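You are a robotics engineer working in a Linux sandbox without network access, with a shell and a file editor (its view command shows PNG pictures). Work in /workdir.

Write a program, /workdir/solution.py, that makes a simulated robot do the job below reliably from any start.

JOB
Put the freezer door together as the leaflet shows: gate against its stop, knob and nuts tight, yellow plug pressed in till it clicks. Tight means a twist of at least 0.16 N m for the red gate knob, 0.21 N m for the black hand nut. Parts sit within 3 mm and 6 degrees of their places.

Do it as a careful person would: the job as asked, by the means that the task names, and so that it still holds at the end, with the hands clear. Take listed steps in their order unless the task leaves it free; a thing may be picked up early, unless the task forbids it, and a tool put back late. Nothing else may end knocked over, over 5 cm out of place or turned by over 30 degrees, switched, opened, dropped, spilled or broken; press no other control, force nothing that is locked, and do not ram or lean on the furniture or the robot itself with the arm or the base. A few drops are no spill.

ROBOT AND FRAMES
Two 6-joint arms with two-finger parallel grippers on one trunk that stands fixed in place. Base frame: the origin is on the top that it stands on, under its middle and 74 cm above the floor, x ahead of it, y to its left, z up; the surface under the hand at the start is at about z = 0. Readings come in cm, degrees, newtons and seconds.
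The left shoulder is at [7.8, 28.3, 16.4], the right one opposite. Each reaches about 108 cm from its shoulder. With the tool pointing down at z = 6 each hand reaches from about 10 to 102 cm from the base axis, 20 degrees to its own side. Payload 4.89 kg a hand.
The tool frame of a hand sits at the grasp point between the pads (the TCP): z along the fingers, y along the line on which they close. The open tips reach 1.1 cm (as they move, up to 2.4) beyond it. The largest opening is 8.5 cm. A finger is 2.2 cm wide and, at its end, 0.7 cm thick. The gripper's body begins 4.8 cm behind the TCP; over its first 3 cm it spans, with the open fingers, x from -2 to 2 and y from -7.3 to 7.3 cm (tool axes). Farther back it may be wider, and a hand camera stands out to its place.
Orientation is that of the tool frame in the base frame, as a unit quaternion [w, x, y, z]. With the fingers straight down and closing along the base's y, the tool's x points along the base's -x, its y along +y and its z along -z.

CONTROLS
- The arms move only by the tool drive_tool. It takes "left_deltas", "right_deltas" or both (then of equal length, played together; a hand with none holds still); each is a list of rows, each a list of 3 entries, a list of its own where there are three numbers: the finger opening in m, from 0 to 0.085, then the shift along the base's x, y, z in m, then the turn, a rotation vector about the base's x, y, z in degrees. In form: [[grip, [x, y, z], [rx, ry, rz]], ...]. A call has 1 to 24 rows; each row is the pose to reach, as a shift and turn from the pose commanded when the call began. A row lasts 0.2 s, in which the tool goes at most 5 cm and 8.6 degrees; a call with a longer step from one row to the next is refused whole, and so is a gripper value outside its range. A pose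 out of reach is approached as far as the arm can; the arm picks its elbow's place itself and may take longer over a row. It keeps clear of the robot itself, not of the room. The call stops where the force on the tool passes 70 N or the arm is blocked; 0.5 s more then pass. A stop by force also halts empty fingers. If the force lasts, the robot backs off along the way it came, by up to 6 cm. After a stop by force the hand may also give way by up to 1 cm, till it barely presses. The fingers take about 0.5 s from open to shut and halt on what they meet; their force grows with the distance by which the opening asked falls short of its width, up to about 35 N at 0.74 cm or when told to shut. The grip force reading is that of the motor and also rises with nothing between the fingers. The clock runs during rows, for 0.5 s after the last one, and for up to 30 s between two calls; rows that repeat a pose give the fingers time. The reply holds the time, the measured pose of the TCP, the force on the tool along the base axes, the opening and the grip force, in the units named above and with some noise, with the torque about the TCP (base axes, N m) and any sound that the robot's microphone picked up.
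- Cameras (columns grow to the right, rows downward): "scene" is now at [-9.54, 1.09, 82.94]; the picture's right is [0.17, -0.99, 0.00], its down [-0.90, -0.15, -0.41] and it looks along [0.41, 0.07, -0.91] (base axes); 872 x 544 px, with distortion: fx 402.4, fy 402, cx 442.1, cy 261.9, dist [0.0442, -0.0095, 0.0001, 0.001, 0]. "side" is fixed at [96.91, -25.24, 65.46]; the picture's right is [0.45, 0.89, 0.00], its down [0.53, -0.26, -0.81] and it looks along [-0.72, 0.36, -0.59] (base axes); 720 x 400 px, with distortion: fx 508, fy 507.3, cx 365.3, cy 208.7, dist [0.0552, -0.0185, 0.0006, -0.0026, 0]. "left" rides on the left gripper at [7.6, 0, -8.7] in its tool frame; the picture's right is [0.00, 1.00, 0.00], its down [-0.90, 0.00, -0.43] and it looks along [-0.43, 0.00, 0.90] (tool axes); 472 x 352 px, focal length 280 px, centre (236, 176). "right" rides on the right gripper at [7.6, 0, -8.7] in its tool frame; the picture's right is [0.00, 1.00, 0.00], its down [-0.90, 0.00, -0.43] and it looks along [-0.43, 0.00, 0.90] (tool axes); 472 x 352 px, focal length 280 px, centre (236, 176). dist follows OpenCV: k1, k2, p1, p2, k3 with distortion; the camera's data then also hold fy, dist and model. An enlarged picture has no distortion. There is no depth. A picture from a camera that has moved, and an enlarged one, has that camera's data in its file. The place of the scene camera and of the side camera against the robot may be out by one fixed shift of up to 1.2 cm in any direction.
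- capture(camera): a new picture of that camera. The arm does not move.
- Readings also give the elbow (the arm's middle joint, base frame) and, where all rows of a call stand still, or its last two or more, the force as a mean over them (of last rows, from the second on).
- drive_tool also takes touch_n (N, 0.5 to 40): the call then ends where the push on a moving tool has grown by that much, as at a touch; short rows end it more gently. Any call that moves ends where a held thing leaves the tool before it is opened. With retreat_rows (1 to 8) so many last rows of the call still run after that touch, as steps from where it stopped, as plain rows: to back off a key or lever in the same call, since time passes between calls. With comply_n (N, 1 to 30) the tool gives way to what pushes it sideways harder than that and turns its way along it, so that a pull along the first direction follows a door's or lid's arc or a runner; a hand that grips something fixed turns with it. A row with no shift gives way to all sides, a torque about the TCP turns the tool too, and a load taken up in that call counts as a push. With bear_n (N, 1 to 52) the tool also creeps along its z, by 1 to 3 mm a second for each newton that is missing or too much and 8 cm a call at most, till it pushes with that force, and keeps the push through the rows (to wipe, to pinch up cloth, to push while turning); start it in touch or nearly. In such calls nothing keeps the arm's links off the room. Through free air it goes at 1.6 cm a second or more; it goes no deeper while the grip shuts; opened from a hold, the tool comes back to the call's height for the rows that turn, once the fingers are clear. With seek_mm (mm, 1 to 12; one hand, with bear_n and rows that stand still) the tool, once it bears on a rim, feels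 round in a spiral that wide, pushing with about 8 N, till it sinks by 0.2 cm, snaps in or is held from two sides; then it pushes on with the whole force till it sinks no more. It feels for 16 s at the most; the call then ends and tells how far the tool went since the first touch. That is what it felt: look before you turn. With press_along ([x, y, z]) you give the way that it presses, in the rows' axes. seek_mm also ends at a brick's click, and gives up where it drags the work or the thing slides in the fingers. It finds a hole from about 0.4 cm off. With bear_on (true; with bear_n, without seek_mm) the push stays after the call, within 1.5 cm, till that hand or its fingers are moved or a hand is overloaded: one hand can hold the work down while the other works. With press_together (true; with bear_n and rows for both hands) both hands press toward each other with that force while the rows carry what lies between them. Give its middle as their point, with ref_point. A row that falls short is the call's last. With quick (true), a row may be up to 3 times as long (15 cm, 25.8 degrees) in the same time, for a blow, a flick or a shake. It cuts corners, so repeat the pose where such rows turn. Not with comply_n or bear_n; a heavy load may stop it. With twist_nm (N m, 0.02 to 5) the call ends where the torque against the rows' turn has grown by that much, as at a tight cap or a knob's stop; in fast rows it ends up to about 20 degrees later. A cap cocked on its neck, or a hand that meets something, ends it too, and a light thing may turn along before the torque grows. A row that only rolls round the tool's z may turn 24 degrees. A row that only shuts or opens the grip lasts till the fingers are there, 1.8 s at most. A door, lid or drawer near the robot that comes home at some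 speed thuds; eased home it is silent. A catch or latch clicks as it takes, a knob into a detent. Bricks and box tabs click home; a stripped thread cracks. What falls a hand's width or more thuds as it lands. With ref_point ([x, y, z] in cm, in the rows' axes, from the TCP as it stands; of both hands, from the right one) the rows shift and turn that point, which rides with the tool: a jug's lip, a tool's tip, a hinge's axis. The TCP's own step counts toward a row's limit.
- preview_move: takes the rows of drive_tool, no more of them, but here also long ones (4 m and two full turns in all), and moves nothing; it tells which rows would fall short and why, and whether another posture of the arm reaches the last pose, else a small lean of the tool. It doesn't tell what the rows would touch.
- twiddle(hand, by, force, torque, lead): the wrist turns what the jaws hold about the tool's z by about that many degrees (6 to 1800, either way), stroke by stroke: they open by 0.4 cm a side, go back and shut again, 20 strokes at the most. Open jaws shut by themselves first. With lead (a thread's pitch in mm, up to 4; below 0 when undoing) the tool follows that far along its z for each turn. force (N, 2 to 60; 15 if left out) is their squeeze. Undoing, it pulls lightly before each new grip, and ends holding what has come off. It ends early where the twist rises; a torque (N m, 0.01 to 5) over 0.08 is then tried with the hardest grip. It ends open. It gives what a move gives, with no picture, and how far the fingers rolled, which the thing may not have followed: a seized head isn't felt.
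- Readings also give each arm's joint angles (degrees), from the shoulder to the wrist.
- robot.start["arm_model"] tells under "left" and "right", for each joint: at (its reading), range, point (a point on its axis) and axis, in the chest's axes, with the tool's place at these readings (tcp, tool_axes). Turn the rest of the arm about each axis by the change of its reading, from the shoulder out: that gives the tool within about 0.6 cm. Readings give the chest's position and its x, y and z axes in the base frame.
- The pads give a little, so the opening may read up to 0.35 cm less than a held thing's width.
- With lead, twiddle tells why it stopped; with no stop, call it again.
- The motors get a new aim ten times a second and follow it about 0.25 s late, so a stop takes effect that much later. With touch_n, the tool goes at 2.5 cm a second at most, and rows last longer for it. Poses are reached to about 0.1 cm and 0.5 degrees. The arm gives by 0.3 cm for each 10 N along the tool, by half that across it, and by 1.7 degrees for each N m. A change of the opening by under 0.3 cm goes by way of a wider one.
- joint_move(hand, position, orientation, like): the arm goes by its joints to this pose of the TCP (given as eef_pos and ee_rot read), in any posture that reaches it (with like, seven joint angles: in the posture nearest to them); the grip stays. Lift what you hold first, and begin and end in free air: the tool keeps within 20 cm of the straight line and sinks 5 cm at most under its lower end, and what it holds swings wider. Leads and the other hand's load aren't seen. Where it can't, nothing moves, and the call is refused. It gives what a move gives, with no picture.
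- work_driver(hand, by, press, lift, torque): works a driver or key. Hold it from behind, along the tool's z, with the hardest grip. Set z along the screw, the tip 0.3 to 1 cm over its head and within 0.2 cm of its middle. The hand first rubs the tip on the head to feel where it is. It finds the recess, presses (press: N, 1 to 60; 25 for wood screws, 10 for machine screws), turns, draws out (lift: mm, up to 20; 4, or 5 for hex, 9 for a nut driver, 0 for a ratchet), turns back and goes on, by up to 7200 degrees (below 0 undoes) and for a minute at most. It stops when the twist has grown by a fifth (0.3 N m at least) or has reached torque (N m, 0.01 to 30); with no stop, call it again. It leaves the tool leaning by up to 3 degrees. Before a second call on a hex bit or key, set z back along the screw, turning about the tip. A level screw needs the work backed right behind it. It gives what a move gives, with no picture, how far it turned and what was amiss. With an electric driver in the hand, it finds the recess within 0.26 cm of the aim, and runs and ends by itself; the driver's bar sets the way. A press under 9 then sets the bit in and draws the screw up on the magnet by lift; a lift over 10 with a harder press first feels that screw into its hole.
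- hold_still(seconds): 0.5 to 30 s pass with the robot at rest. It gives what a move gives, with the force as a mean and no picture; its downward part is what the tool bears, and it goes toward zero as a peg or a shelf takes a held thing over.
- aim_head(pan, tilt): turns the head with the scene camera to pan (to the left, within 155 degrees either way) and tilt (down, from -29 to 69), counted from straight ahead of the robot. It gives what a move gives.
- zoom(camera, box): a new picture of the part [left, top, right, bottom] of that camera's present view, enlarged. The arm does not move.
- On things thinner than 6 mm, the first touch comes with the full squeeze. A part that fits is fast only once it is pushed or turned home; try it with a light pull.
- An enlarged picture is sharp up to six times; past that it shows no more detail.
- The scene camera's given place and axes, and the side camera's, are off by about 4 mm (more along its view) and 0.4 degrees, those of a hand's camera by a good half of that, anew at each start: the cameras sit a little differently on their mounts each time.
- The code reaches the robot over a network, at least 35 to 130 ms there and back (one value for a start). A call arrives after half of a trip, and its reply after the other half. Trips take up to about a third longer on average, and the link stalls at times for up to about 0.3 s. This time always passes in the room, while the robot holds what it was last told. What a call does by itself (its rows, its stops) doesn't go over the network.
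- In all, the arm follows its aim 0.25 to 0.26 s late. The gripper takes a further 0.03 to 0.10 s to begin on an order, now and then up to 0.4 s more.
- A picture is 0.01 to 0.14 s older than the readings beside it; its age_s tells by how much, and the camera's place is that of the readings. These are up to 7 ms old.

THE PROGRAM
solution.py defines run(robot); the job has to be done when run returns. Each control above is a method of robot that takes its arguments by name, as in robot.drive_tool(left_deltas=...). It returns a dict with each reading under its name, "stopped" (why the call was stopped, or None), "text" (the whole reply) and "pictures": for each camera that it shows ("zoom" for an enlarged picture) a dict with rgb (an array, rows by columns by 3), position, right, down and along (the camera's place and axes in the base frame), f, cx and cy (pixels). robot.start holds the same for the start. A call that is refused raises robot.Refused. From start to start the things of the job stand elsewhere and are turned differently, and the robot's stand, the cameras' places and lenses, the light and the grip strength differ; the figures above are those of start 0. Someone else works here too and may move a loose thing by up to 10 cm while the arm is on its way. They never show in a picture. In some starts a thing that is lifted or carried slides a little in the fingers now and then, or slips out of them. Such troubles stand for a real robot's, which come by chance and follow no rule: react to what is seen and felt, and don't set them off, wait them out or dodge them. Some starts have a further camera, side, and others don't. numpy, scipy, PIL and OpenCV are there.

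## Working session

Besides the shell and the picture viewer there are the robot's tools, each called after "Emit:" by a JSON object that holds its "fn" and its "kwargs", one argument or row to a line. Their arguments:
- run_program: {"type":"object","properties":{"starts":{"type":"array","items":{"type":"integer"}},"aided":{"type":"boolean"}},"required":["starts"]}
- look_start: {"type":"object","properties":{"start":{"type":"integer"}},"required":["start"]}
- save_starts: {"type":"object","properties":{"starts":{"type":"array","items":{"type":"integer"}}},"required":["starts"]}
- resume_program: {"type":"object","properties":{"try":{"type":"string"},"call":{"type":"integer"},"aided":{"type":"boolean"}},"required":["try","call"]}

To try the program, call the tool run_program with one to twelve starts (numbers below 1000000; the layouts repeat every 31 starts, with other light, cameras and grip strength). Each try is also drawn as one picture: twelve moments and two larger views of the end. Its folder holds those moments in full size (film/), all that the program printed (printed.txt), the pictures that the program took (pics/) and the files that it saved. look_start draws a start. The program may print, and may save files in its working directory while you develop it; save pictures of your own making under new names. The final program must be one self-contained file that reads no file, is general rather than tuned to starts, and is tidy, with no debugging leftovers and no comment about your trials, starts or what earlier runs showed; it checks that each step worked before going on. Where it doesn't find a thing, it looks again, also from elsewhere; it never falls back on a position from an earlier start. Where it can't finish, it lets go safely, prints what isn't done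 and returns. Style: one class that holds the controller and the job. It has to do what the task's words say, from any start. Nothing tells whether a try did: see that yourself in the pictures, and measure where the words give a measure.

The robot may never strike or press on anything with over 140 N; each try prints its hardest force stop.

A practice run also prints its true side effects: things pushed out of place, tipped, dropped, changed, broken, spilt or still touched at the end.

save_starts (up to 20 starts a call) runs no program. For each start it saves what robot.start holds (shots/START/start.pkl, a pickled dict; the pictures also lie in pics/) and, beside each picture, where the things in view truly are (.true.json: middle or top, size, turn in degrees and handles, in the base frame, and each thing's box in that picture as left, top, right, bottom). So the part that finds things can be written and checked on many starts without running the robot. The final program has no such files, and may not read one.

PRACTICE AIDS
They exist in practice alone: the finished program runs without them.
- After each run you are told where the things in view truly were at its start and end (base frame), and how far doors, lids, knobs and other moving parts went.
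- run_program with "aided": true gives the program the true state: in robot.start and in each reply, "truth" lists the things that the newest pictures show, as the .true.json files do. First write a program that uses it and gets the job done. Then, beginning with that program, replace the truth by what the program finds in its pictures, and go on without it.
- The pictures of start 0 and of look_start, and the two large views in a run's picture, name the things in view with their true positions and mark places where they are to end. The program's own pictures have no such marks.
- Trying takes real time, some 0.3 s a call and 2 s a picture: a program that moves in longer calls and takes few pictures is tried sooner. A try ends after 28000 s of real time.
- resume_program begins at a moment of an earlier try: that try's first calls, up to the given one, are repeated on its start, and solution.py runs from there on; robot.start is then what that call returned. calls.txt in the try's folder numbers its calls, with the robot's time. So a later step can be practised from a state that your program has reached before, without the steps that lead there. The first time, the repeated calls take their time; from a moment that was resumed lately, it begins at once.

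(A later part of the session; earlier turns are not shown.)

```bash
cd /workdir && cat src/00_head.py src/04_arms.py src/06_parts.py src/10_motion.py
```

```text
"""Assembles the freezer door as its leaflet shows. Lengths are in cm, angles in degrees, poses are 4 x 4."""
from contextlib import suppress
from itertools import islice, product
from types import SimpleNamespace as Record

import cv2
import numpy as np
from numpy.lib.stride_tricks import sliding_window_view
from numpy.linalg import inv, norm
from scipy.ndimage import gaussian_filter, gaussian_filter1d
from scipy.spatial.transform import Rotation

HANDS = ("left", "right")
OTHER = {"left": "right", "right": "left"}
SIDE = {"left": 1.0, "right": -1.0}
UP = np.array([0.0, 0.0, 1.0])

# The arms: base axis, shoulder height, link lengths, and the wrist's offsets.
BASE_X, BASE_Y, SHOULDER_Z = 6.0, 42.0, 16.4
UPPER_ARM, FOREARM, WRIST_OUT, WRIST_ASIDE, TOOL_LENGTH = 42.5, 39.2, 10.0, 13.4, 24.2
TOOL_DOWN = np.diag([-1.0, 1.0, -1.0])
MAX_ROLL = 155.0

# How far to either side the robot's own stand reaches, the room to leave toward a wall at the bench's end and toward
# the leaflet, and the height above which the fingers travel.
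OWN_ROOM, WALL_ROOM, LEAFLET_ROOM, FREE_HEIGHT = 52.0, 4.5, 1.5, 9.5

# How far the fingers open to let go of a part, and how far the tool may lean away from its camera and toward it.
RELEASE = 0.8
LEAN_RANGE = (-55.0, 35.0)

# What a step raises when it goes wrong, or when a picture shows too little to work with.
SETBACKS = (RuntimeError, ValueError, cv2.error)

# A hand camera's nominal pose (right, down, along, place) in the tool frame.
HAND_CAMERA = np.array([[0.0, -0.9026, -0.4305, 7.6], [1.0, 0.0, 0.0, 0.0], [0.0, -0.4305, 0.9026, -8.7], [0, 0, 0, 1]])

# The leaflet's board.
LEAFLET_HALF_WIDTH, LEAFLET_LENGTH, LEAFLET_SLOPE = 21.0, 30.0, 62.0


# ---------------------------------------------------------------------- poses

def spin(vector):
    return Rotation.from_rotvec(vector, degrees=True).as_matrix()


def rotvec(matrix):
    return Rotation.from_matrix(matrix).as_rotvec(degrees=True)


def about_z(angle):
    return spin(np.multiply.outer(angle, UP))


def wrap(angle, period=360.0):
    return (angle + period / 2) % period - period / 2


def unit(vector):
    return vector / np.maximum(norm(vector, axis=-1, keepdims=True), 1e-12)


def frame(position=(0.0, 0.0, 0.0), axes=np.eye(3)):
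    pose = np.zeros(np.broadcast_shapes(np.shape(position)[:-1], np.shape(axes)[:-2]) + (4, 4))
    pose[..., :3, :3], pose[..., :3, 3], pose[..., 3, 3] = axes, position, 1.0
    return pose


def place(pose, points):
    return points @ pose[:3, :3].T + pose[:3, 3]


def raised(pose, height):
    return frame(np.multiply.outer(height, UP)) @ pose


def distance(first, second):
    return norm((first - second)[:3, 3])


def angle_between(first, second):
    return norm(rotvec(first[:3, :3] @ second[:3, :3].T))


def yaw_of(pose):
    """The turn about the vertical, by the y axis, which stays level in a tool that leans."""
    return np.degrees(np.arctan2(-pose[0, 1], pose[1, 1]))


def tilt_of(pose):
    return np.degrees(np.arccos(np.clip(pose[2, 2], -1.0, 1.0)))


def lean_of(tool):
    """How far a tool leans about the line on which it closes."""
    return np.degrees(np.arctan2(-tool[2, 0], -tool[2, 2]))


def tool_axes(yaw, lean=0.0):
    """The tool pointing down, its camera looking toward yaw; lean swings the fingers that way too."""
    return about_z(yaw) @ spin([0.0, -lean, 0.0]) @ TOOL_DOWN


def tip_reach(opening):
    """How far the fingertips reach beyond the TCP."""
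    return 2.4 - 1.3 * (opening / 8.5) ** 2.5

# ---------------------------------------------------------------------- arms

def postures_of(hand, poses):
    """Tool poses as rows of (heading, wrist reach, wrist height, roll, lean x, lean y) about the arm's base."""
    wrist = poses[:, :3, 3] - TOOL_LENGTH * poses[:, :3, 2] - [BASE_X, BASE_Y * SIDE[hand], 0.0]
    radius = np.maximum(norm(wrist[:, :2], axis=1), WRIST_ASIDE + 1e-6)
    heading = np.degrees(np.arctan2(wrist[:, 1], wrist[:, 0]) + SIDE[hand] * np.arcsin(WRIST_ASIDE / radius))
    local = about_z(-heading) @ poses[:, :3, :3]
    normal = np.cross(-UP, local[:, :, 2])
    lean = unit(normal) * np.degrees(np.arctan2(norm(normal, axis=1), -local[:, 2, 2]))[:, None]
    upright = spin(-lean) @ local
    roll = np.degrees(np.arctan2(-upright[:, 1, 0], -upright[:, 0, 0]))
    return np.c_[heading, np.sqrt(radius ** 2 - WRIST_ASIDE ** 2), wrist[:, 2], roll, lean[:, :2]]


def tool_poses(hand, postures):
    heading = about_z(postures[:, 0])
    axes = heading @ spin(np.c_[postures[:, 4:6], np.zeros(len(postures))]) @ about_z(postures[:, 3]) @ TOOL_DOWN
    wrist = (postures[:, 1:2] * heading[:, :, 0] - WRIST_ASIDE * SIDE[hand] * heading[:, :, 1]
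             + postures[:, 2:3] * UP + [BASE_X, BASE_Y * SIDE[hand], 0.0])
    return frame(wrist + TOOL_LENGTH * axes[:, :, 2], axes)


def between(hand, first, last):
    """The postures from first to last, in steps that one row of a move can take."""
    poses = tool_poses(hand, first + np.linspace(0, 1, 9)[:, None] * (last - first))
    way = norm(np.diff(poses[:, :3, 3], axis=0), axis=1).max()
    turn = norm(rotvec(poses[1:, :3, :3] @ poses[:-1, :3, :3].transpose(0, 2, 1)), axis=1).max()
    count = int(np.ceil(max(8 * way / 4.4, 8 * turn / 7.8, abs(last[0] - first[0]) / 7.0, 1.0)))
    return first + np.linspace(0, 1, count + 1)[1:, None] * (last - first)


def chain(start, end, radius, count):
    centres = start[:, None] + np.linspace(0, 1, count)[:, None] * (end - start)[:, None]
    return np.concatenate([centres, np.full(centres.shape[:2] + (1,), radius)], 2).astype(np.float32)


def arm_spheres(hand, postures, opening=5.0, overhang=(0.0, 0.0)):
    """Spheres (x, y, z, r) that cover the arm, by section, and which of the postures are in reach."""
    x, y, z, tcp = np.moveaxis(tool_poses(hand, postures)[:, :3], 2, 0)
    heading = about_z(postures[:, 0])
    ahead, aside = heading[:, :, 0], SIDE[hand] * heading[:, :, 1]
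    foot = np.tile([BASE_X, BASE_Y * SIDE[hand], 0.0], (len(postures), 1))
    shoulder = foot + SHOULDER_Z * UP
    wrist3 = tcp - TOOL_LENGTH * z
    out = unit(SIDE[hand] * np.cross(z, aside))
    wrist2 = wrist3 - WRIST_OUT * out
    wrist1 = wrist2 + 12.7 * aside
    forward, rise = ((wrist1 - shoulder) * ahead).sum(1), wrist1[:, 2] - SHOULDER_Z
    span = np.hypot(forward, rise)
    bend = (UPPER_ARM ** 2 + span ** 2 - FOREARM ** 2) / (2 * UPPER_ARM * span)
    pitch = np.arctan2(rise, forward) + np.arccos(np.clip(bend, -1, 1))
    elbow = shoulder + UPPER_ARM * (np.cos(pitch)[:, None] * ahead + np.sin(pitch)[:, None] * UP)
    reachable = ((span > 13.0) & (span < 81.0) & (postures[:, 1] > 8.0) & (np.abs(postures[:, 3]) <= MAX_ROLL)
                 & (np.abs(postures[:, 0]) < 165.0))
    tip, half = tcp + tip_reach(opening) * z, opening / 2
    sections = {
        "shoulder": [chain(foot, foot, 7.5, 1), chain(foot + 6 * UP, shoulder + 2 * UP, 6.0, 4),
                     chain(shoulder - 5 * aside, shoulder - 15.8 * aside, 6.0, 3)],
        "upper arm": [chain(shoulder - 13.8 * aside, elbow - 13.8 * aside, 5.1, 11)],
        "forearm": [chain(elbow - 14.7 * aside, elbow - 2.7 * aside, 5.6, 4), chain(elbow - 0.7 * aside, wrist1, 4.0, 11)],
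        "wrist": [chain(wrist1 + 2 * aside, wrist2, 4.1, 5), chain(wrist2 - out, wrist3 + out, 4.1, 4)],
        "hand": [chain(wrist3 - 2 * z, tcp - 8.5 * z, 4.1, 6), chain(tcp - 4.5 * x - 11 * z, tcp - 4.5 * x - 8 * z, 1.8, 2),
                 chain(tcp + 7.6 * x - 9.3 * z, tcp + 4.5 * x - 12 * z, 2.0, 2),
                 *both(lambda s: chain(tcp + s * (5.2 + 0.1 * opening) * y - 9.5 * z,
                                       tip + s * (half + 1.7) * y - 5.6 * z, 1.6, 3))],
        "fingers": both(lambda s: chain(tip + s * (half + 0.5) * y - 3.5 * z, tip + s * (half + 0.3) * y - 1.1 * z, 1.1, 3)),
        "load": [chain(tip + overhang[0] * x, tip + overhang[1] * x, 1.0, 4)],
    }
    return {name: np.concatenate(parts, 1) for name, parts in sections.items()}, reachable


def joined(sections, names=None):
    return np.concatenate([sections[name] for name in names or sections], 1)


def mast_spheres(pan):
    """Spheres that cover the head, its mast and the bracket that pans with it."""
    ahead = about_z(pan)[:, 0]
    spheres = [np.r_[2.5 * UP, 5.4], np.r_[-9.0 * ahead + 83.0 * UP, 8.0]]
    spheres += [np.r_[along * ahead + 10.5 * UP, 2.7] for along in np.linspace(-11.0, 5.0, 6)]
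    spheres += [np.r_[-12.0 * t * ahead + (10.0 + 68.0 * t) * UP, 2.2] for t in np.linspace(0.05, 1.0, 18)]
    return np.array([spheres], np.float32)


def gap(first, second):
    """The least gap, for each posture, between two sets of spheres."""
    one, two = first[..., :3], second[..., :3]
    square = (one * one).sum(2)[:, :, None] + (two * two).sum(2)[:, None] - 2 * one @ two.transpose(0, 2, 1)
    return (np.sqrt(np.maximum(square, 0.0)) - first[:, :, None, 3] - second[:, None, :, 3]).min((1, 2))



# ---------------------------------------------------------------------- parts

def holds(spots, yaws, width, tip, room=1.4):
    """Ways to grip an upright part: about which points, at which yaws, across what width, and the fingertips' height."""
    return [Record(spot=np.array(spot, float), yaw=yaw, width=width, opening=width + room, tip=tip)
            for spot, yaw in product(spots, yaws)]


def take(part, hold, lean=0.0):
    """The tool's pose for a hold on a part, and the part's pose in the tool's frame once the fingers have shut.

    The fingers close along a level line and turn the part to match. Gives None if they would have to turn it far.
    """
    spot, closing = place(part.pose, hold.spot), part.pose[:3, :3] @ tool_axes(hold.yaw)[:, 1]
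    if abs(closing[2]) > 0.45:
        return None
    level, slant = unit(closing * [1.0, 1.0, 0.0]), np.radians(lean)
    pose = frame(spot, spin(np.degrees(np.cross(closing, level)))) @ frame(-spot) @ part.pose
    axes = tool_axes(np.degrees(np.arctan2(-level[0], level[1])), lean)
    corner = np.array([1.1 * np.sign(lean), 0.0, tip_reach(hold.width)])
    if tilt_of(pose) < 10.0:
        grasp = UP * (corner[2] + (1.1 * abs(np.sin(slant)) + hold.tip - hold.spot[2]) / np.cos(slant))
    else:
        inward = np.array([corner[0], 0.0, min(hold.spot[2] - hold.tip, 1.0)])
        grasp = corner - inward * np.clip((spot[2] - bottom_of(part.kind, part.pose) - 0.2) / -(axes @ inward)[2], 0.2, 1.0)
    tool = frame(spot - axes @ grasp, axes)
    return Record(kind=part.kind, hold=hold, lean=lean, tool=tool, grip=inv(tool) @ pose, skew=abs(closing[2]))


def bottom_of(kind, pose):
    return place(pose, SHAPES[kind].cloud)[:, 2].min()


def middle_of(part):
    return place(part.pose, SHAPES[part.kind].middle)


def righted(way):
    """A held part's pose on the bench at the origin, as nearly upright as the grip allows."""
    lean = lean_of(inv(way.grip))
    part = Record(kind=way.kind, pose=frame(axes=tool_axes(way.hold.yaw, np.clip(lean, *LEAN_RANGE))) @ way.grip)
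    return frame(-np.r_[middle_of(part)[:2], bottom_of(part.kind, part.pose)]) @ part.pose


def upright(kind, pose):
    """The part as it stands on the bench when it has been let go in this pose."""
    axes = about_z(yaw_of(pose))
    return Record(kind=kind, on_mat=True,
                  pose=frame((place(pose, SHAPES[kind].middle) - axes @ SHAPES[kind].middle) * [1.0, 1.0, 0.0], axes))


# The doubt about a pose, as three shifts and three turns: of a thing that stands level, of one between the fingers
# (along the tool's axes), and of a hand's camera on its mount.
LEVEL = (2.0, 2.0, 0.0, 0.0, 0.0, 8.0)
IN_FINGERS = (0.3, 0.02, 0.3, 0.3, 8.0, 0.3)
MOUNT_DOUBT = (0.4, 0.4, 0.4, 0.5, 0.5, 0.5)

LEANS = (0.0, 20.0, -20.0, 35.0, -35.0, -45.0, -55.0)
SEARCH_ORDER = ("seal", "plug", "knob", "nut", "neck", "gate", "bar", "chute", "spring")

IN_SIGHT = ("knob", "nut", "chute", "plug")

AROUND = np.arange(0.0, 360.0, 30.0)

# period: the turn after which a part looks the same (0 if round); turns: those that it may be seated with;
# holds: the grips that it is seated with; shifts: further grips, good only for moving it on the bench.
PARTS = {
    "plate": Record(colour="plain", period=360.0),
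    "seal": Record(colour="red", tilts=(0, 90), period=0.0, turns=AROUND, shifts=holds([(0, 0, 1.0)], AROUND, 5.26, 0.4),
                   holds=[hold for yaw in AROUND
                          for hold in holds([about_z(yaw) @ [0, 2.22, 1.4]], [yaw, yaw + 180], 0.9, 0.92)]),
    "gate": Record(colour="plain", tilts=(0,), period=360.0, turns=[0.0], holds=holds([(0, KNOB_Y, 1.8)], [90, 270], 3.2, 0.85),
                   shifts=holds([(0, KNOB_Y, 1.8)], [0, 180], 2.2, 0.85) + holds([(0, -2.5, 0.4)], [90, 270], 5.8, 0.15)),
    "knob": Record(colour="red", tilts=(0, 90, 180), period=0.0, turns=AROUND, holds=holds([(0, 0, 1.45)], AROUND, 2.9, 0.45), shifts=[]),
    "bar": Record(colour="plain", tilts=(0,), period=180.0, turns=[0.0, 180.0], holds=holds([(0, 0, 0.9)], [0, 180], 2.2, 0.6),
                  shifts=holds([(-3.5, 0, 0.8), (3.5, 0, 0.8)], [0, 180], 2.2, 0.25)),
    "spring": Record(colour="plain", tilts=(0, 90), period=0.0, turns=AROUND, holds=holds([(0, 0, 1.2)], AROUND, 1.44, 0.45), shifts=[]),
    "nut": Record(colour="plain", tilts=(0, 37, 90, 180), period=60.0, turns=AROUND, holds=holds([(0, 0, 1.2)], AROUND, 3.15, 0.45), shifts=[]),
    "chute": Record(colour="plain", tilts=(0, 90, -90), period=360.0, turns=[0.0], holds=holds([(0, -0.75, 3.6)], [0, 180], 0.3, 2.2),
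                    shifts=holds([(0, -0.3, 3.2)], [90, 270], 4.8, 1.9)),
    "neck": Record(colour="plain", tilts=(0, 90, 180), period=0.0, turns=AROUND, holds=holds([(0, 0, 3.0)], AROUND, 4.26, 1.6), shifts=[]),
    "plug": Record(colour="yellow", tilts=(0, 134), period=0.0, turns=AROUND, holds=holds([(0, 0, 2.0)], AROUND, 1.78, 1.3),
                   shifts=holds([(0, 0, 0.9)], AROUND, 4.8, 0.2)),
}


def step(name, kind, seat, entry, release, short=0.0, twist=0.0, stacked=False):
    """seat: where the part's bottom ends in the plate's frame; entry and release: its heights at first touch and when let go."""
    return Record(name=name, kind=kind, seat=frame(seat), entry=entry, release=release, short=short, twist=twist,
                  stacked=stacked)


STEPS = [step("seal", "seal", (0, PORT_Y, 1.0), 1.7, 1.0),
         step("gate", "gate", (0, GATE_Y, 2.6), 3.13, 2.6, short=0.3),
         step("knob", "knob", (0, GATE_Y + KNOB_Y, 5.2), 6.2, 5.82, twist=0.16, stacked=True),
         step("bar", "bar", (0, PORT_Y, 3.24), 8.0, 4.3),
         step("first spring", "spring", (STUD_X, PORT_Y, 4.43), 8.0, 4.43),
         step("second spring", "spring", (-STUD_X, PORT_Y, 4.43), 8.0, 4.43),
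         step("first nut", "nut", (STUD_X, PORT_Y, 6.4), 8.0, 7.17, twist=0.21),
         step("second nut", "nut", (-STUD_X, PORT_Y, 6.4), 8.0, 7.17, twist=0.21),
         step("chute", "chute", (0, PIN_Y, 1.7), 3.1, 1.7),
         step("neck", "neck", (0, FILLER_Y, 1.05), 1.7, 1.05),
         step("plug", "plug", (0, FILLER_Y, 5.21), 5.88, 5.21, stacked=True)]


class DoorAssembler:
    """The controller for both arms, and the job. A step that goes wrong raises RuntimeError and is tried again."""

    def __init__(self, robot):
        self.robot = robot
        self.state = robot.start
        self.opening = {hand: 8.5 for hand in HANDS}
        self.mounts = {hand: HAND_CAMERA for hand in HANDS}
        self.scene_shift = np.eye(4)
        self.ends = np.array([-OWN_ROOM, OWN_ROOM])
        self.first = None
        self.leaflet = None
        self.plate = None
        self.loose = []
        self.fitted = []
        self.load = None
        self.mistaken = []
        self.balked = []
        self.unsure = []
        self.entered = False
        self.upset = False
        self.heard = ""

    def trace(self, *things):
        pass

    # ------------------------------------------------------------------ readings and moves

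    def call(self, control, **arguments):
        try:
            reply = getattr(self.robot, control)(**arguments)
        except self.robot.Refused as refusal:
            raise RuntimeError(f"{control} was refused: {refusal}") from refusal
        if "left_eef_pos" in reply:
            self.state = reply
            self.heard += reply["text"].partition("heard")[2].partition("\n")[0]
            self.check_load()
        return reply

    def check_load(self):
        load = self.load
        if load is not None and load.width - self.width(load.hand) > min(0.6, 0.5 * load.width):
            self.trace("dropped", load)
            self.load, self.upset = None, True
            raise RuntimeError(f"the {load.kind} slipped out of the fingers")

    def pose(self, hand):
        w, x, y, z = self.state[hand + "_ee_rot"]
        return frame(self.state[hand + "_eef_pos"], Rotation.from_quat([x, y, z, w]).as_matrix())

    def width(self, hand):
        return self.state[hand + "_gripper_width"]

    def force(self, hand):
        return np.array(self.state[hand + "_force"])

    def rows(self, hand, poses):
        here, rows, last = self.pose(hand), [], np.zeros(3)
        for pose in poses:
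            turn = rotvec(pose[:3, :3] @ here[:3, :3].T)
            if norm(turn - last) > 180.0:
                turn = turn - 360.0 * unit(turn)
            rows.append([self.opening[hand] / 100, ((pose - here)[:3, 3] / 100).tolist(), turn.tolist()])
            last = turn
        return rows

    def follow(self, hand, poses, hold=0, **options):
        """Drives through the poses, and tells why the tool stopped early if it did."""
        for first in range(0, len(poses), 20):
            rows = self.rows(hand, poses[first:first + 20])
            if first + 20 >= len(poses):
                rows += rows[-1:] * hold
            reply = self.call("drive_tool", **{hand + "_deltas": rows}, **options)
            if reply["stopped"]:
                return reply["stopped"]
            if "short by" in reply["text"]:
                self.balk(hand, poses[-1], f"the {hand} arm falls short")
        return None

    def move(self, hand, pose, stride=4.0, hold=0, **options):
        """Moves the tool in a straight line."""
        here = self.pose(hand)
        way, turn = (pose - here)[:3, 3], rotvec(pose[:3, :3] @ here[:3, :3].T)
        count = int(np.ceil(max(norm(way) / stride, norm(turn) / 7.5, 1.0)))
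        share = np.linspace(0, 1, count + 1)[1:, None]
        return self.follow(hand, frame(here[:3, 3] + share * way, spin(share * turn) @ here[:3, :3]), hold, **options)

    def home_in(self, hand, pose, **options):
        """Moves the tool through free air, and once more if it has not landed well."""
        for _ in range(3):
            if self.move(hand, pose, hold=1, **options):
                raise RuntimeError(f"the {hand} hand met something on its way")
            if distance(self.pose(hand), pose) < 0.1 and angle_between(self.pose(hand), pose) < 0.6:
                return

    def balk(self, hand, pose, reason):
        """Gives up a pose of the tool, so that the next try takes another."""
        self.balked.append(Record(hand=hand, pose=pose))
        raise RuntimeError(reason)

    def shift(self, hand, offset, **options):
        return self.move(hand, frame(offset) @ self.pose(hand), **options)

    def stay(self, hand, rows=3, **options):
        row = [self.opening[hand] / 100, [0.0, 0.0, 0.0], [0.0, 0.0, 0.0]]
        return self.call("drive_tool", **{hand + "_deltas": [row] * rows}, **options)

    def grip(self, hand, opening):
        self.opening[hand] = float(np.clip(opening, 0.0, 8.5))
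        self.stay(hand, 2)

    def in_reach(self, hand, poses):
        """Asks the robot whether it can take the tool through these poses."""
        keep = np.unique(np.linspace(len(poses) - 1, 0, min(len(poses), 20)).round().astype(int))
        try:
            reply = self.call("preview_move", **{hand + "_deltas": self.rows(hand, poses[keep])})
        except RuntimeError:
            return False
        return "fall short" not in reply["text"]

    def present(self, hand):
        return postures_of(hand, self.pose(hand)[None])[0]

    def drive(self, hand, postures):
        """Takes the arm through free air to the first of these postures to which there is a way."""
        for posture in postures:
            for route in islice(self.routes(hand, self.present(hand), posture), 6):
                poses = tool_poses(hand, route)
                if self.in_reach(hand, poses):
                    if self.follow(hand, poses, hold=1):
                        raise RuntimeError(f"the {hand} arm was stopped on its way")
                    return
        self.balk(hand, tool_poses(hand, postures[:1])[0], f"the {hand} arm has no clear way")

    def park(self, hand):
        """Stands an arm upright, out of the way."""
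        rests = self.rests(hand)
        rests = rests[self.clearance(hand, rests, self.present(OTHER[hand])) > 0.0]
        if len(rests) and np.abs(rests[0] - self.present(hand)).max() > 3.0:
            self.drive(hand, rests[:4])

    def travel(self, hand, pose, onward=(), opening=None):
        """Takes the tool to a pose, after the other arm has made way for it and for the poses that are to follow."""
        postures = postures_of(hand, np.array([pose, *onward]))
        rests = self.making_way(hand, postures)
        if not len(rests):
            self.balk(hand, pose, f"the {hand} arm has no room there")
        if np.abs(rests[0] - self.present(OTHER[hand])).max() > 0.1:
            self.drive(OTHER[hand], rests[:4])
        if opening is not None:
            self.opening[hand] = opening
        self.drive(hand, postures[:1])
```

```bash
cd /workdir && cat src/20_plan.py src/25_grasp.py src/30_look.py src/35_find.py
```

```text
    # ------------------------------------------------------------------ room for the arms

    def leaflet_gap(self, spheres):
        """The least gap to the leaflet and to its stand behind it."""
        board = place(inv(self.leaflet @ frame(axes=spin([0.0, -LEAFLET_SLOPE, 0.0]))), spheres[..., :3])
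        beyond = np.stack([board[..., 0] - LEAFLET_LENGTH, np.abs(board[..., 1]) - LEAFLET_HALF_WIDTH, board[..., 2]], -1)
        return (norm(np.maximum(beyond, 0.0), axis=-1) - spheres[..., 3]).min(1)

    def spheres(self, hand, postures):
        overhang = (0.0, 0.0)
        if self.load is not None and self.load.hand == hand:
            along = place(self.load.grip, SHAPES[self.load.kind].cloud)[:, 0]
            overhang = (along.min(), along.max())
        return arm_spheres(hand, np.atleast_2d(postures), overhang=overhang)

    def margins(self, hand, postures, other=None, floor=-9.0):
        """For each posture, the room that is left toward each kind of obstacle; below zero there is too little.

        other is the other arm's posture, and floor the height that the hand must keep.
        """
        arm, reachable = self.spheres(hand, postures)
        whole, tool = joined(arm), joined(arm, ("hand", "fingers"))
        trunk, swinging = joined(arm, ("shoulder", "upper arm")), whole[:, 5:]
        gaps = [gap(tool, trunk) - 3.0, gap(arm["wrist"], trunk) - 4.0, gap(arm["load"], trunk) - 0.5,
                gap(tool[:, 6:], arm["forearm"]) - 3.0, gap(whole, mast_spheres(self.state["head pan, tilt"][0])) - 0.8,
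                self.leaflet_gap(whole) - LEAFLET_ROOM, (self.ends[1] - swinging[..., 1] - swinging[..., 3]).min(1) - WALL_ROOM,
                (swinging[..., 1] - swinging[..., 3] - self.ends[0]).min(1) - WALL_ROOM,
                (arm["hand"][..., 2] - arm["hand"][..., 3]).min(1) - 2.0, (tool[..., 2] - tool[..., 3] - 5.0 * (tool[..., 0] > 56.0)).min(1) - floor,
                np.where(reachable, 99.0, -99.0)]
        if other is not None:
            gaps.append(gap(whole, joined(self.spheres(OTHER[hand], other)[0])) - 2.4)
        return np.stack(gaps, 1)

    def clearance(self, hand, postures, other=None):
        return self.margins(hand, postures, other).min(1)

    def routes(self, hand, first, last):
        """Yields clear ways from one posture to another: straight if it can be, else by way of others."""
        other = self.present(OTHER[hand])
        floor = FREE_HEIGHT + (self.load.hold.tip if self.load is not None else 0.0)
        least = np.minimum(self.margins(hand, [first, last], other, floor) - 0.05, 0.0)

        def extend(tree, posture, needed):
            for path in tree[:1] + sorted(tree[1:], key=lambda path: norm(path[-1] - posture))[:2]:
                steps = between(hand, path[-1], posture)
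                if (self.margins(hand, steps, other, floor) >= needed).all():
                    tree.append(np.vstack([path, steps]))
                    return tree[-1]
            return None

        straight = extend([first[None]], last, least.min(0))
        if straight is not None:
            yield straight[1:]
        trees, random = ([first[None]], [last[None]]), np.random.default_rng(len(self.balked))
        for spread in np.linspace(0.2, 2.5, 700):
            share = random.choice([0.0, 1.0, random.random()], 6)
            via = first + share * (last - first) + spread * random.normal(size=6) * [16, 12, 10, 20, 0, 0]
            if self.margins(hand, via, other, floor).min() > 0.2:
                head, tail = (extend(tree, via, needed) for tree, needed in zip(trees, least))
                if head is not None and tail is not None:
                    yield np.vstack([head[1:], tail[-2::-1]])

    def rests(self, hand):
        """Postures in which an idle arm stands upright, as far round as it can swing, the most usual first."""
        headings = np.arange(-160.0, 161.0, 10.0)
        stances = [(28, 92), (38, 84), (16, 96), (45, 62)]
        options = np.array([[heading, *stance, 0.0, 0.0, 0.0] for heading, stance in product(headings, stances)])
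        clear = (self.clearance(hand, options) > 0.3).reshape(len(headings), -1)
        stretch = np.cumsum(~clear.any(1))
        here = np.argmin(np.abs(headings - self.present(hand)[0]) + 999.0 * ~clear.any(1))
        unusual = np.abs(headings + 60.0 * SIDE[hand])[:, None] + 12.0 * np.arange(len(stances))
        keep = (clear & (stretch == stretch[here])[:, None]).ravel()
        return options[keep][np.argsort(unusual.ravel()[keep])]

    def making_way(self, hand, postures):
        """Postures of the other arm that leave room for all of these, the present one first if it will do."""
        swing = self.leaflet_gap(self.spheres(hand, np.linspace(self.present(hand), postures[0], 16))[0]["shoulder"])
        if self.clearance(hand, postures).min() < 0.0 or swing.min() < min(LEAFLET_ROOM, swing[0] - 0.05):
            return []
        options = np.vstack([self.present(OTHER[hand]), self.rests(OTHER[hand])])
        working = joined(self.spheres(hand, postures)[0]).reshape(1, -1, 4)
        room = gap(joined(self.spheres(OTHER[hand], options)[0]), working) - 2.4
        order = np.argsort(0.04 * np.arange(len(room)) - np.minimum(room, 3.0))
        return options[order][room[order] > 0.0]

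    # ------------------------------------------------------------------ choice of grips

    def things(self):
        """All that is known to stand on the bench."""
        on_plate = [Record(kind=part.kind, pose=self.plate @ part.pose) for part in self.fitted]
        return [Record(kind="plate", pose=self.plate)] + on_plate + self.loose

    def others(self, part):
        return [thing for thing in self.things()
                if part is None or thing.kind != part.kind or distance(thing.pose, part.pose) > 1.0]

    def obstacles(self, without=None):
        return np.vstack([place(thing.pose, SHAPES[thing.kind].cloud) for thing in self.others(without)])

    @staticmethod
    def above(tool):
        """The pose over this one from which the hand comes down, and to which it goes up again."""
        return raised(tool, np.maximum(FREE_HEIGHT + 5.5 - tool[..., 2, 3], 4.0))

    def ease(self, hand, tools, openings, points):
        """Rates tool poses by the room round the arm and the fingers; below zero a pose can't be used."""
        postures = postures_of(hand, np.concatenate([tools, self.above(tools)]))
        arm = self.clearance(hand, postures).reshape(2, -1).min(0)
        for balk in self.balked:
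            alike = ((tools * balk.pose)[:, :3, :3].sum(1) > [0.7, 0.7, 0.99]).all(1)
            arm[alike & (norm((tools - balk.pose)[:, :2, 3], axis=1) < 3.0) & (balk.hand == hand)] = -9.0
        fingers = [min(hand_gap(tool, opening, points) for opening in openings) if room > 0.0 else 0.0
                   for tool, room in zip(tools, arm)]
        room = np.minimum(np.minimum(arm, 3.0) - 0.3, 3.0 * np.array(fingers) - 0.3)
        return room * (1.0 - np.abs(postures[:len(tools), 3]) / 600.0)

    def usable(self, hand, tool):
        return len(self.making_way(hand, postures_of(hand, np.array([tool, self.above(tool)])))) > 0

    def seating(self, step, way, least=0.0):
        """The best pose of the tool for seating a part that lies so in the hand, or None."""
        turns = frame(axes=about_z(PARTS[step.kind].turns))
        tools = self.plate @ raised(step.seat, step.release - step.seat[2, 3]) @ turns @ inv(way.grip)
        eases = self.ease(way.hand, tools, (way.hold.width, way.hold.width + RELEASE), self.obstacles())
        return next((tools[best] for best in np.argsort(-eases)
                     if eases[best] > least and self.usable(way.hand, tools[best])), None)

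    def grasps(self, part, holds, leans=(0.0,), least=0.0):
        """The ways in which a part can be taken, the easiest first."""
        ways, points = [], self.obstacles(without=part)
        for hand, hold, lean in product(HANDS, holds, leans):
            way = take(part, hold, lean)
            if way is not None and hand_gap(inv(way.grip), hold.opening, SHAPES[part.kind].cloud) > 0.05:
                ease = self.ease(hand, way.tool[None], (hold.width, hold.opening), points)[0]
                habit = 0.01 * SIDE[hand] * part.pose[1, 3] - 0.02 * abs(lean)
                way.hand, way.rating = hand, ease + habit - 3.0 * way.skew - 0.06 * tilt_of(righted(way))
                ways += [way] * bool(ease > least)
        return (way for way in sorted(ways, key=lambda way: -way.rating) if self.usable(way.hand, way.tool))

    def direct_grasp(self, step, part):
        """A grip with which the part can be both picked up and seated."""
        ways = self.grasps(part, PARTS[part.kind].holds)
        return next((way for way in ways if self.seating(step, way) is not None), None)

    def free_places(self, kind, near, without=None):
        """Spots on the bench with room all round for this part, the nearest first."""
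        spots = np.array(list(product(np.arange(18.0, 48.0, 3.0), np.arange(-45.0, 46.0, 3.0), [0.0])))
        room = self.leaflet_gap(np.c_[spots, np.full(len(spots), 3.0)][:, None])
        for thing in self.others(without):
            room = np.minimum(room, norm(spots - thing.pose[:3, 3] * [1, 1, 0], axis=1) - SHAPES[thing.kind].radius)
        spots = spots[room > SHAPES[kind].radius + 2.0]
        return spots[np.argsort(norm(spots - near, axis=1))]

    def stopovers(self, way, part=None):
        """Yields poses on the bench in which a part so held can be set down."""
        points, rest = self.obstacles(without=part), righted(way)
        for spot in self.free_places(way.kind, way.tool[:3, 3], without=part)[:80:2]:
            poses = frame(spot, about_z(AROUND)) @ rest
            eases = self.ease(way.hand, poses @ inv(way.grip), (way.hold.width, way.hold.opening), points)
            for best in np.argsort(-eases)[:3]:
                if eases[best] > min(1.5, 0.5 * eases.max()) > 0.1 and self.usable(way.hand, poses[best] @ inv(way.grip)):
                    yield poses[best]

    def stopover(self, step, way, part=None):
        """A pose in which a part can be set down and then be taken with a grip that seats it, or None."""
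        return next((pose for pose in self.stopovers(way, part)
                     if self.direct_grasp(step, upright(way.kind, pose)) is not None), None)

    def plan(self, step, part):
        """A grip for a part, or None. Unless it is direct, the part must be set down on the way and taken anew."""
        way = self.direct_grasp(step, part) if part.on_mat and tilt_of(part.pose) < 10.0 else None
        if way is not None:
            way.direct = True
            return way
        for least in (0.0, -0.9):
            for way in islice(self.grasps(part, PARTS[part.kind].holds + PARTS[part.kind].shifts, LEANS, least), 6):
                if self.stopover(step, way, part) is not None:
                    way.direct = False
                    return way
        return None

    # ------------------------------------------------------------------ taking pictures

    def zoom(self, camera, box):
        return self.call("zoom", camera=camera, box=[float(edge) for edge in box])["pictures"]["zoom"]

    def mosaic(self, camera, count):
        """A camera's whole view, put together from enlarged pictures, so many to a side."""
        plain = self.robot.start["pictures"][camera]
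        size, centre = np.array(plain["rgb"].shape[1::-1]), np.array([plain["cx"], plain["cy"]])
        picture = new_picture(np.zeros((*(count * size[::-1]), 3), np.uint8), None, count * plain["f"], count * centre - 0.5)
        picture.blocked[:] = 255
        for corner in product(range(count), repeat=2):
            low = np.array(corner) * size * 0.96 / count
            tile = self.zoom(camera, [*low, *(low + (0.04 + 0.96 / count) * size)])
            scale = picture.f / tile["f"]
            warp = np.c_[scale * np.eye(2), picture.centre - scale * (np.array([tile["cx"], tile["cy"]]) - 0.5)]
            covered = cv2.warpAffine(np.full(tile["rgb"].shape[:2], 255, np.uint8), warp, tuple(count * size)) == 255
            picture.rgb[covered] = cv2.warpAffine(tile["rgb"], warp, tuple(count * size))[covered]
            picture.blocked[covered] = 0
            picture.pose = camera_pose(tile)
        return picture

    def scene_picture(self):
        picture = self.mosaic("scene", 3)
        picture.pose = self.scene_shift @ picture.pose
        return self.hide_robot(picture)

    def first_picture(self):
        """The scene camera's picture from the start, freed of its distortion."""
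        shot = self.robot.start["pictures"]["scene"]
        centre = np.array([shot["cx"], shot["cy"]]) - 0.5
        lens, ideal = (np.r_[np.c_[np.diag([shot["f"], f]), centre], [UP]] for f in (shot.get("fy", shot["f"]), shot["f"]))
        pixels = cv2.initUndistortRectifyMap(lens, np.array(shot.get("dist", np.zeros(5))), None, ideal,
                                             shot["rgb"].shape[1::-1], cv2.CV_32FC2)[0]
        picture = new_picture(sample(shot["rgb"], pixels), camera_pose(shot), shot["f"], centre)
        picture.blocked = sample(picture.blocked, pixels, 255)
        return self.hide_robot(picture)

    def hide_robot(self, picture, own=None):
        """Blocks the robot in a picture, of whose own hand only the fingers can show."""
        for hand in HANDS:
            arm = self.spheres(hand, self.present(hand))[0]
            cover_spheres(picture, joined(arm, ("shoulder", "upper arm") if hand == own else None)[0])
        mast = mast_spheres(self.state["head pan, tilt"][0])[0]
        cover_spheres(picture, mast[mast[:, 2] < 40.0])
        picture.mat = mat_tone(picture)
        return picture

    def hide_fingers(self, picture, hand):
        tool = self.pose(hand)
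        picture.pose = tool @ self.mounts[hand]
        for box, side in product(hand_boxes(self.width(hand))[:4], (1.0, -1.0)):
            cover(picture, place(tool, np.array(list(product(*box.T))) * [1.0, side, 1.0]))
        picture.mat = mat_tone(picture)
        return picture

    def hand_picture(self, hand, middle=None, radius=None):
        """A picture by a hand's camera, enlarged to what lies within a radius of a point."""
        plain = self.robot.start["pictures"][hand]
        size = np.array(plain["rgb"].shape[1::-1])
        half, centre = size / 2, size / 2
        if middle is not None:
            seen = place(inv(self.pose(hand) @ self.mounts[hand]), middle)
            half = half * np.clip(radius * plain["f"] / seen[2] / half[1], 0.3, 1.0)
            centre = np.clip([plain["cx"], plain["cy"]] + plain["f"] * seen[:2] / seen[2], half, size - half)
        shot = self.zoom(hand, [*(centre - half), *(centre + half)])
        return self.hide_fingers(new_picture(shot["rgb"], None, shot["f"], np.array([shot["cx"], shot["cy"]]) - 0.5), hand)

    def overview(self):
        for hand in HANDS:
            self.park(hand)
        return self.scene_picture()

    def look_round(self, hand):
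        """Pictures of the plate from four sides."""
        over = postures_of(hand, frame(self.plate[:3, 3] + 17.0 * UP, tool_axes(0.0))[None])[0]
        views = []
        for roll, rise in ((-120.0, 0.0), (-40.0, 8.0), (40.0, 0.0), (120.0, 8.0)):
            posture = over + [0.0, 0.0, rise, roll - over[3], 0.0, 0.0]
            if len(self.making_way(hand, posture[None])):
                self.travel(hand, tool_poses(hand, posture[None])[0], opening=None if self.load else 8.5)
                views.append(self.hand_picture(hand))
        if len(views) < 3:
            raise RuntimeError(f"the {hand} hand can't look at the plate")
        return views

    def sweep(self):
        """Takes the hands over the bench, and yields a picture from each place."""
        for hand, (x, y) in product(HANDS, ((10.0, 18.0), (38.0, 18.0), (38.0, 48.0), (16.0, 60.0))):
            tools = [frame([x, y * SIDE[hand], 26.0] - 11.0 * about_z(yaw)[:, 0], tool_axes(yaw))
                     for yaw in sorted(AROUND, key=lambda yaw: abs(wrap(yaw - 120.0 * SIDE[hand])))]
            for tool in islice((tool for tool in tools if self.usable(hand, tool)), 1):
                with suppress(RuntimeError):
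                    self.travel(hand, tool, opening=8.5)
                    yield self.hide_robot(self.hide_fingers(self.mosaic(hand, 2), hand), hand)

    # ------------------------------------------------------------------ finding things

    def missing(self, kind):
        known = self.loose + self.fitted + ([] if self.load is None else [self.load])
        return sum(step.kind == kind for step in STEPS) - sum(part.kind == kind for part in known)

    def bench_view(self, picture, sought=None):
        """The picture without the leaflet and without all else that is known, but for one part."""
        picture = without(picture, [Record(kind="leaflet", pose=self.leaflet)], 1.5)
        return without(picture, self.others(sought), 0.3)

    def bench_corners(self):
        return np.array([-7.0, self.ends[0] + 1.0]), np.array([60.0, self.ends[1] - 1.0])

    def tilts(self, kind):
        """The ways in which a part may lie on the bench."""
        return PARTS[kind].tilts if self.upset else (0.0,)

    def note(self, guesses, least):
        """Takes the best of these guesses for parts that are missing."""
        for guess in guesses:
            known = [other for other in self.mistaken + self.things() if other.kind == guess.kind]
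            if guess.score > least and self.missing(guess.kind):
                if all(norm(middle_of(guess) - middle_of(other)) > 1.3 for other in known):
                    self.trace("noted", guess)
                    self.loose.insert(0, guess)

    def forget(self, part):
        self.loose = [other for other in self.loose if other is not part]

    def collect(self, picture, kinds, least=0.45):
        for kind in kinds:
            if self.missing(kind):
                self.note(candidates(self.bench_view(picture), kind, *self.bench_corners(), self.tilts(kind)), least)

    def search_plate(self, step):
        views = [without_edges(view, self.things()[1:len(self.fitted) + 1]) for view in self.look_round(self.near_hand())]
        self.note(on_plate(views, step.kind, self.plate, step.seat), 0.42)

    def near_hand(self):
        return HANDS[int(self.plate[1, 3] < 0.0)]

    def search(self, kinds, step=None):
        """Looks for missing parts from the head, then on the plate if a step's part has gone astray, then all round."""
        scene = self.overview()
        self.collect(scene, kinds)
        if self.upset and self.missing(step.kind):
            self.search_plate(step)
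        pictures = self.sweep()
        while any(map(self.missing, kinds)) and (picture := next(pictures, None)) is not None:
            self.collect(picture, kinds)
        self.collect(scene, kinds, 0.2)

    def survey(self):
        """Finds the leaflet, the bench's ends, the plate and the parts."""
        scene, plates = self.overview(), []
        self.ends = bench_ends(scene)
        self.leaflet = find_leaflet([self.first, scene])
        pan, tilt = self.state["head pan, tilt"]
        for turn in (0.0, 20.0, -20.0):
            if turn and not plates:
                self.call("aim_head", pan=pan + turn, tilt=tilt)
                scene = self.scene_picture()
            view = without(scene, [Record(kind="leaflet", pose=self.leaflet)], 1.5)
            plates = plates or [plate for plate in candidates(view, "plate", *self.bench_corners()) if plate.score > 0.2]
        if not plates:
            raise RuntimeError("the plate is not in sight")
        self.plate = plates[0].pose
        for hand in HANDS:
            self.calibrate(hand)
        self.scene_shift = frame((self.plate - plates[0].pose)[:3, 3])
        scene.pose = self.scene_shift @ scene.pose
        self.collect(scene, SEARCH_ORDER)
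        if any(map(self.missing, SEARCH_ORDER)):
            self.search(SEARCH_ORDER)

    # ------------------------------------------------------------------ measuring

    def calibrate(self, hand):
        """Measures the plate, and with it how the hand's camera sits."""
        views = self.look_round(hand)
        turns = turned_about(self.plate, "plate", about_z(np.arange(-6.0, 7.0, 2.0)))
        guess = match(views[1:2], "plate", turns, 3.0, 50)
        measured = fit(views, "plate", guess.pose, LEVEL, (0.9, 0.5, 0.25, 0.12, 0.07), MOUNT_DOUBT)
        self.trace("calib", measured)
        if measured.agree < 0.65:
            raise RuntimeError("the plate doesn't look as it should")
        self.plate, self.mounts[hand] = measured.pose, self.mounts[hand] @ measured.mount

    def look_at(self, hand, part):
        """Measures a loose part from above, or finds it nearby if it has been moved. Tells whether it was seen."""
        middle = middle_of(part)
        for radius, reach in ((SHAPES[part.kind].radius + 4.0, 9.0), (30.0, 18.0)):
            picture = self.bench_view(self.hand_picture(hand, middle, radius), part)
            for guess in candidates(picture, part.kind, middle[:2] - reach, middle[:2] + reach, self.tilts(part.kind))[:1]:
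                measured = fit([picture], part.kind, guess.pose, LEVEL, (0.15, 0.07))
                self.trace("look", guess, measured)
                if guess.score > 0.38 and measured.agree > 0.55:
                    part.pose = like(measured.pose, part.kind, part.pose)
                    return True
        return False

    def measure_plate(self, picture):
        """Brings the plate's pose up to date from a hand's picture."""
        picture = without(picture, self.things()[1:len(self.fitted) + 1], 0.2)
        measured = fit([picture], "plate", self.plate, LEVEL)
        self.trace("plate", measured)
        if measured.agree < 0.55:
            turns = turned_about(self.plate, "plate", about_z(np.arange(-30.0, 31.0, 3.0)))
            measured = fit([picture], "plate", match([picture], "plate", turns, 11.0, 40).pose, LEVEL)
            self.trace("plate", measured)
        if measured.agree < 0.55:
            raise RuntimeError("the plate is not where it was")
        self.plate = measured.pose

    def measure_load(self, picture):
        """Brings up to date how the part lies in the fingers, along which it can slide."""
        picture = Record(**{**vars(picture), "pose": self.mounts[self.load.hand]})
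        starts = frame(np.outer([0.0, 0.3, -0.3, 0.6, -0.6, 0.9], UP)) @ self.load.grip
        fits = [fit([picture], self.load.kind, start, (0.02, 0, 0.3, 0, 0, 0), (0.2, 0.1, 0.06)) for start in starts]
        slid = max(fits, key=lambda option: option.agree - 0.1 * distance(option.pose, self.load.grip))
        self.trace("load", fit([picture], self.load.kind, slid.pose, IN_FINGERS, (0.3, 0.15, 0.07)), slid)
        if distance(slid.pose, self.load.grip) > 0.15:
            self.load.grip = slid.pose

    def measure_seated(self, step, views):
        """How a part lies against its seat, or None if it isn't there. One view tells only where it stands."""
        seat, loose = self.plate @ step.seat, float(len(views) > 1)
        turns = seat @ frame(axes=about_z(np.arange(0.0, 60.0, 12.0 if step.kind == "nut" else 60.0)))
        rough = match(views, step.kind, turns, 0.7, int(max(SHAPES[step.kind].radius / 0.09, 16)), 0.5 * loose)
        freedom = (0.3, 0.3, 0.3 * loose, 4.0 * loose, 4.0 * loose, 3.0)
        measured = fit(views, step.kind, rough.pose, freedom, (0.15, 0.1, 0.07))
        measured.score = rough.score
        self.trace("seated", step, measured, len(views))
        found = rough.score > 0.36 and measured.agree > 0.35
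        return inv(seat) @ like(measured.pose, step.kind, seat) if found else None
```

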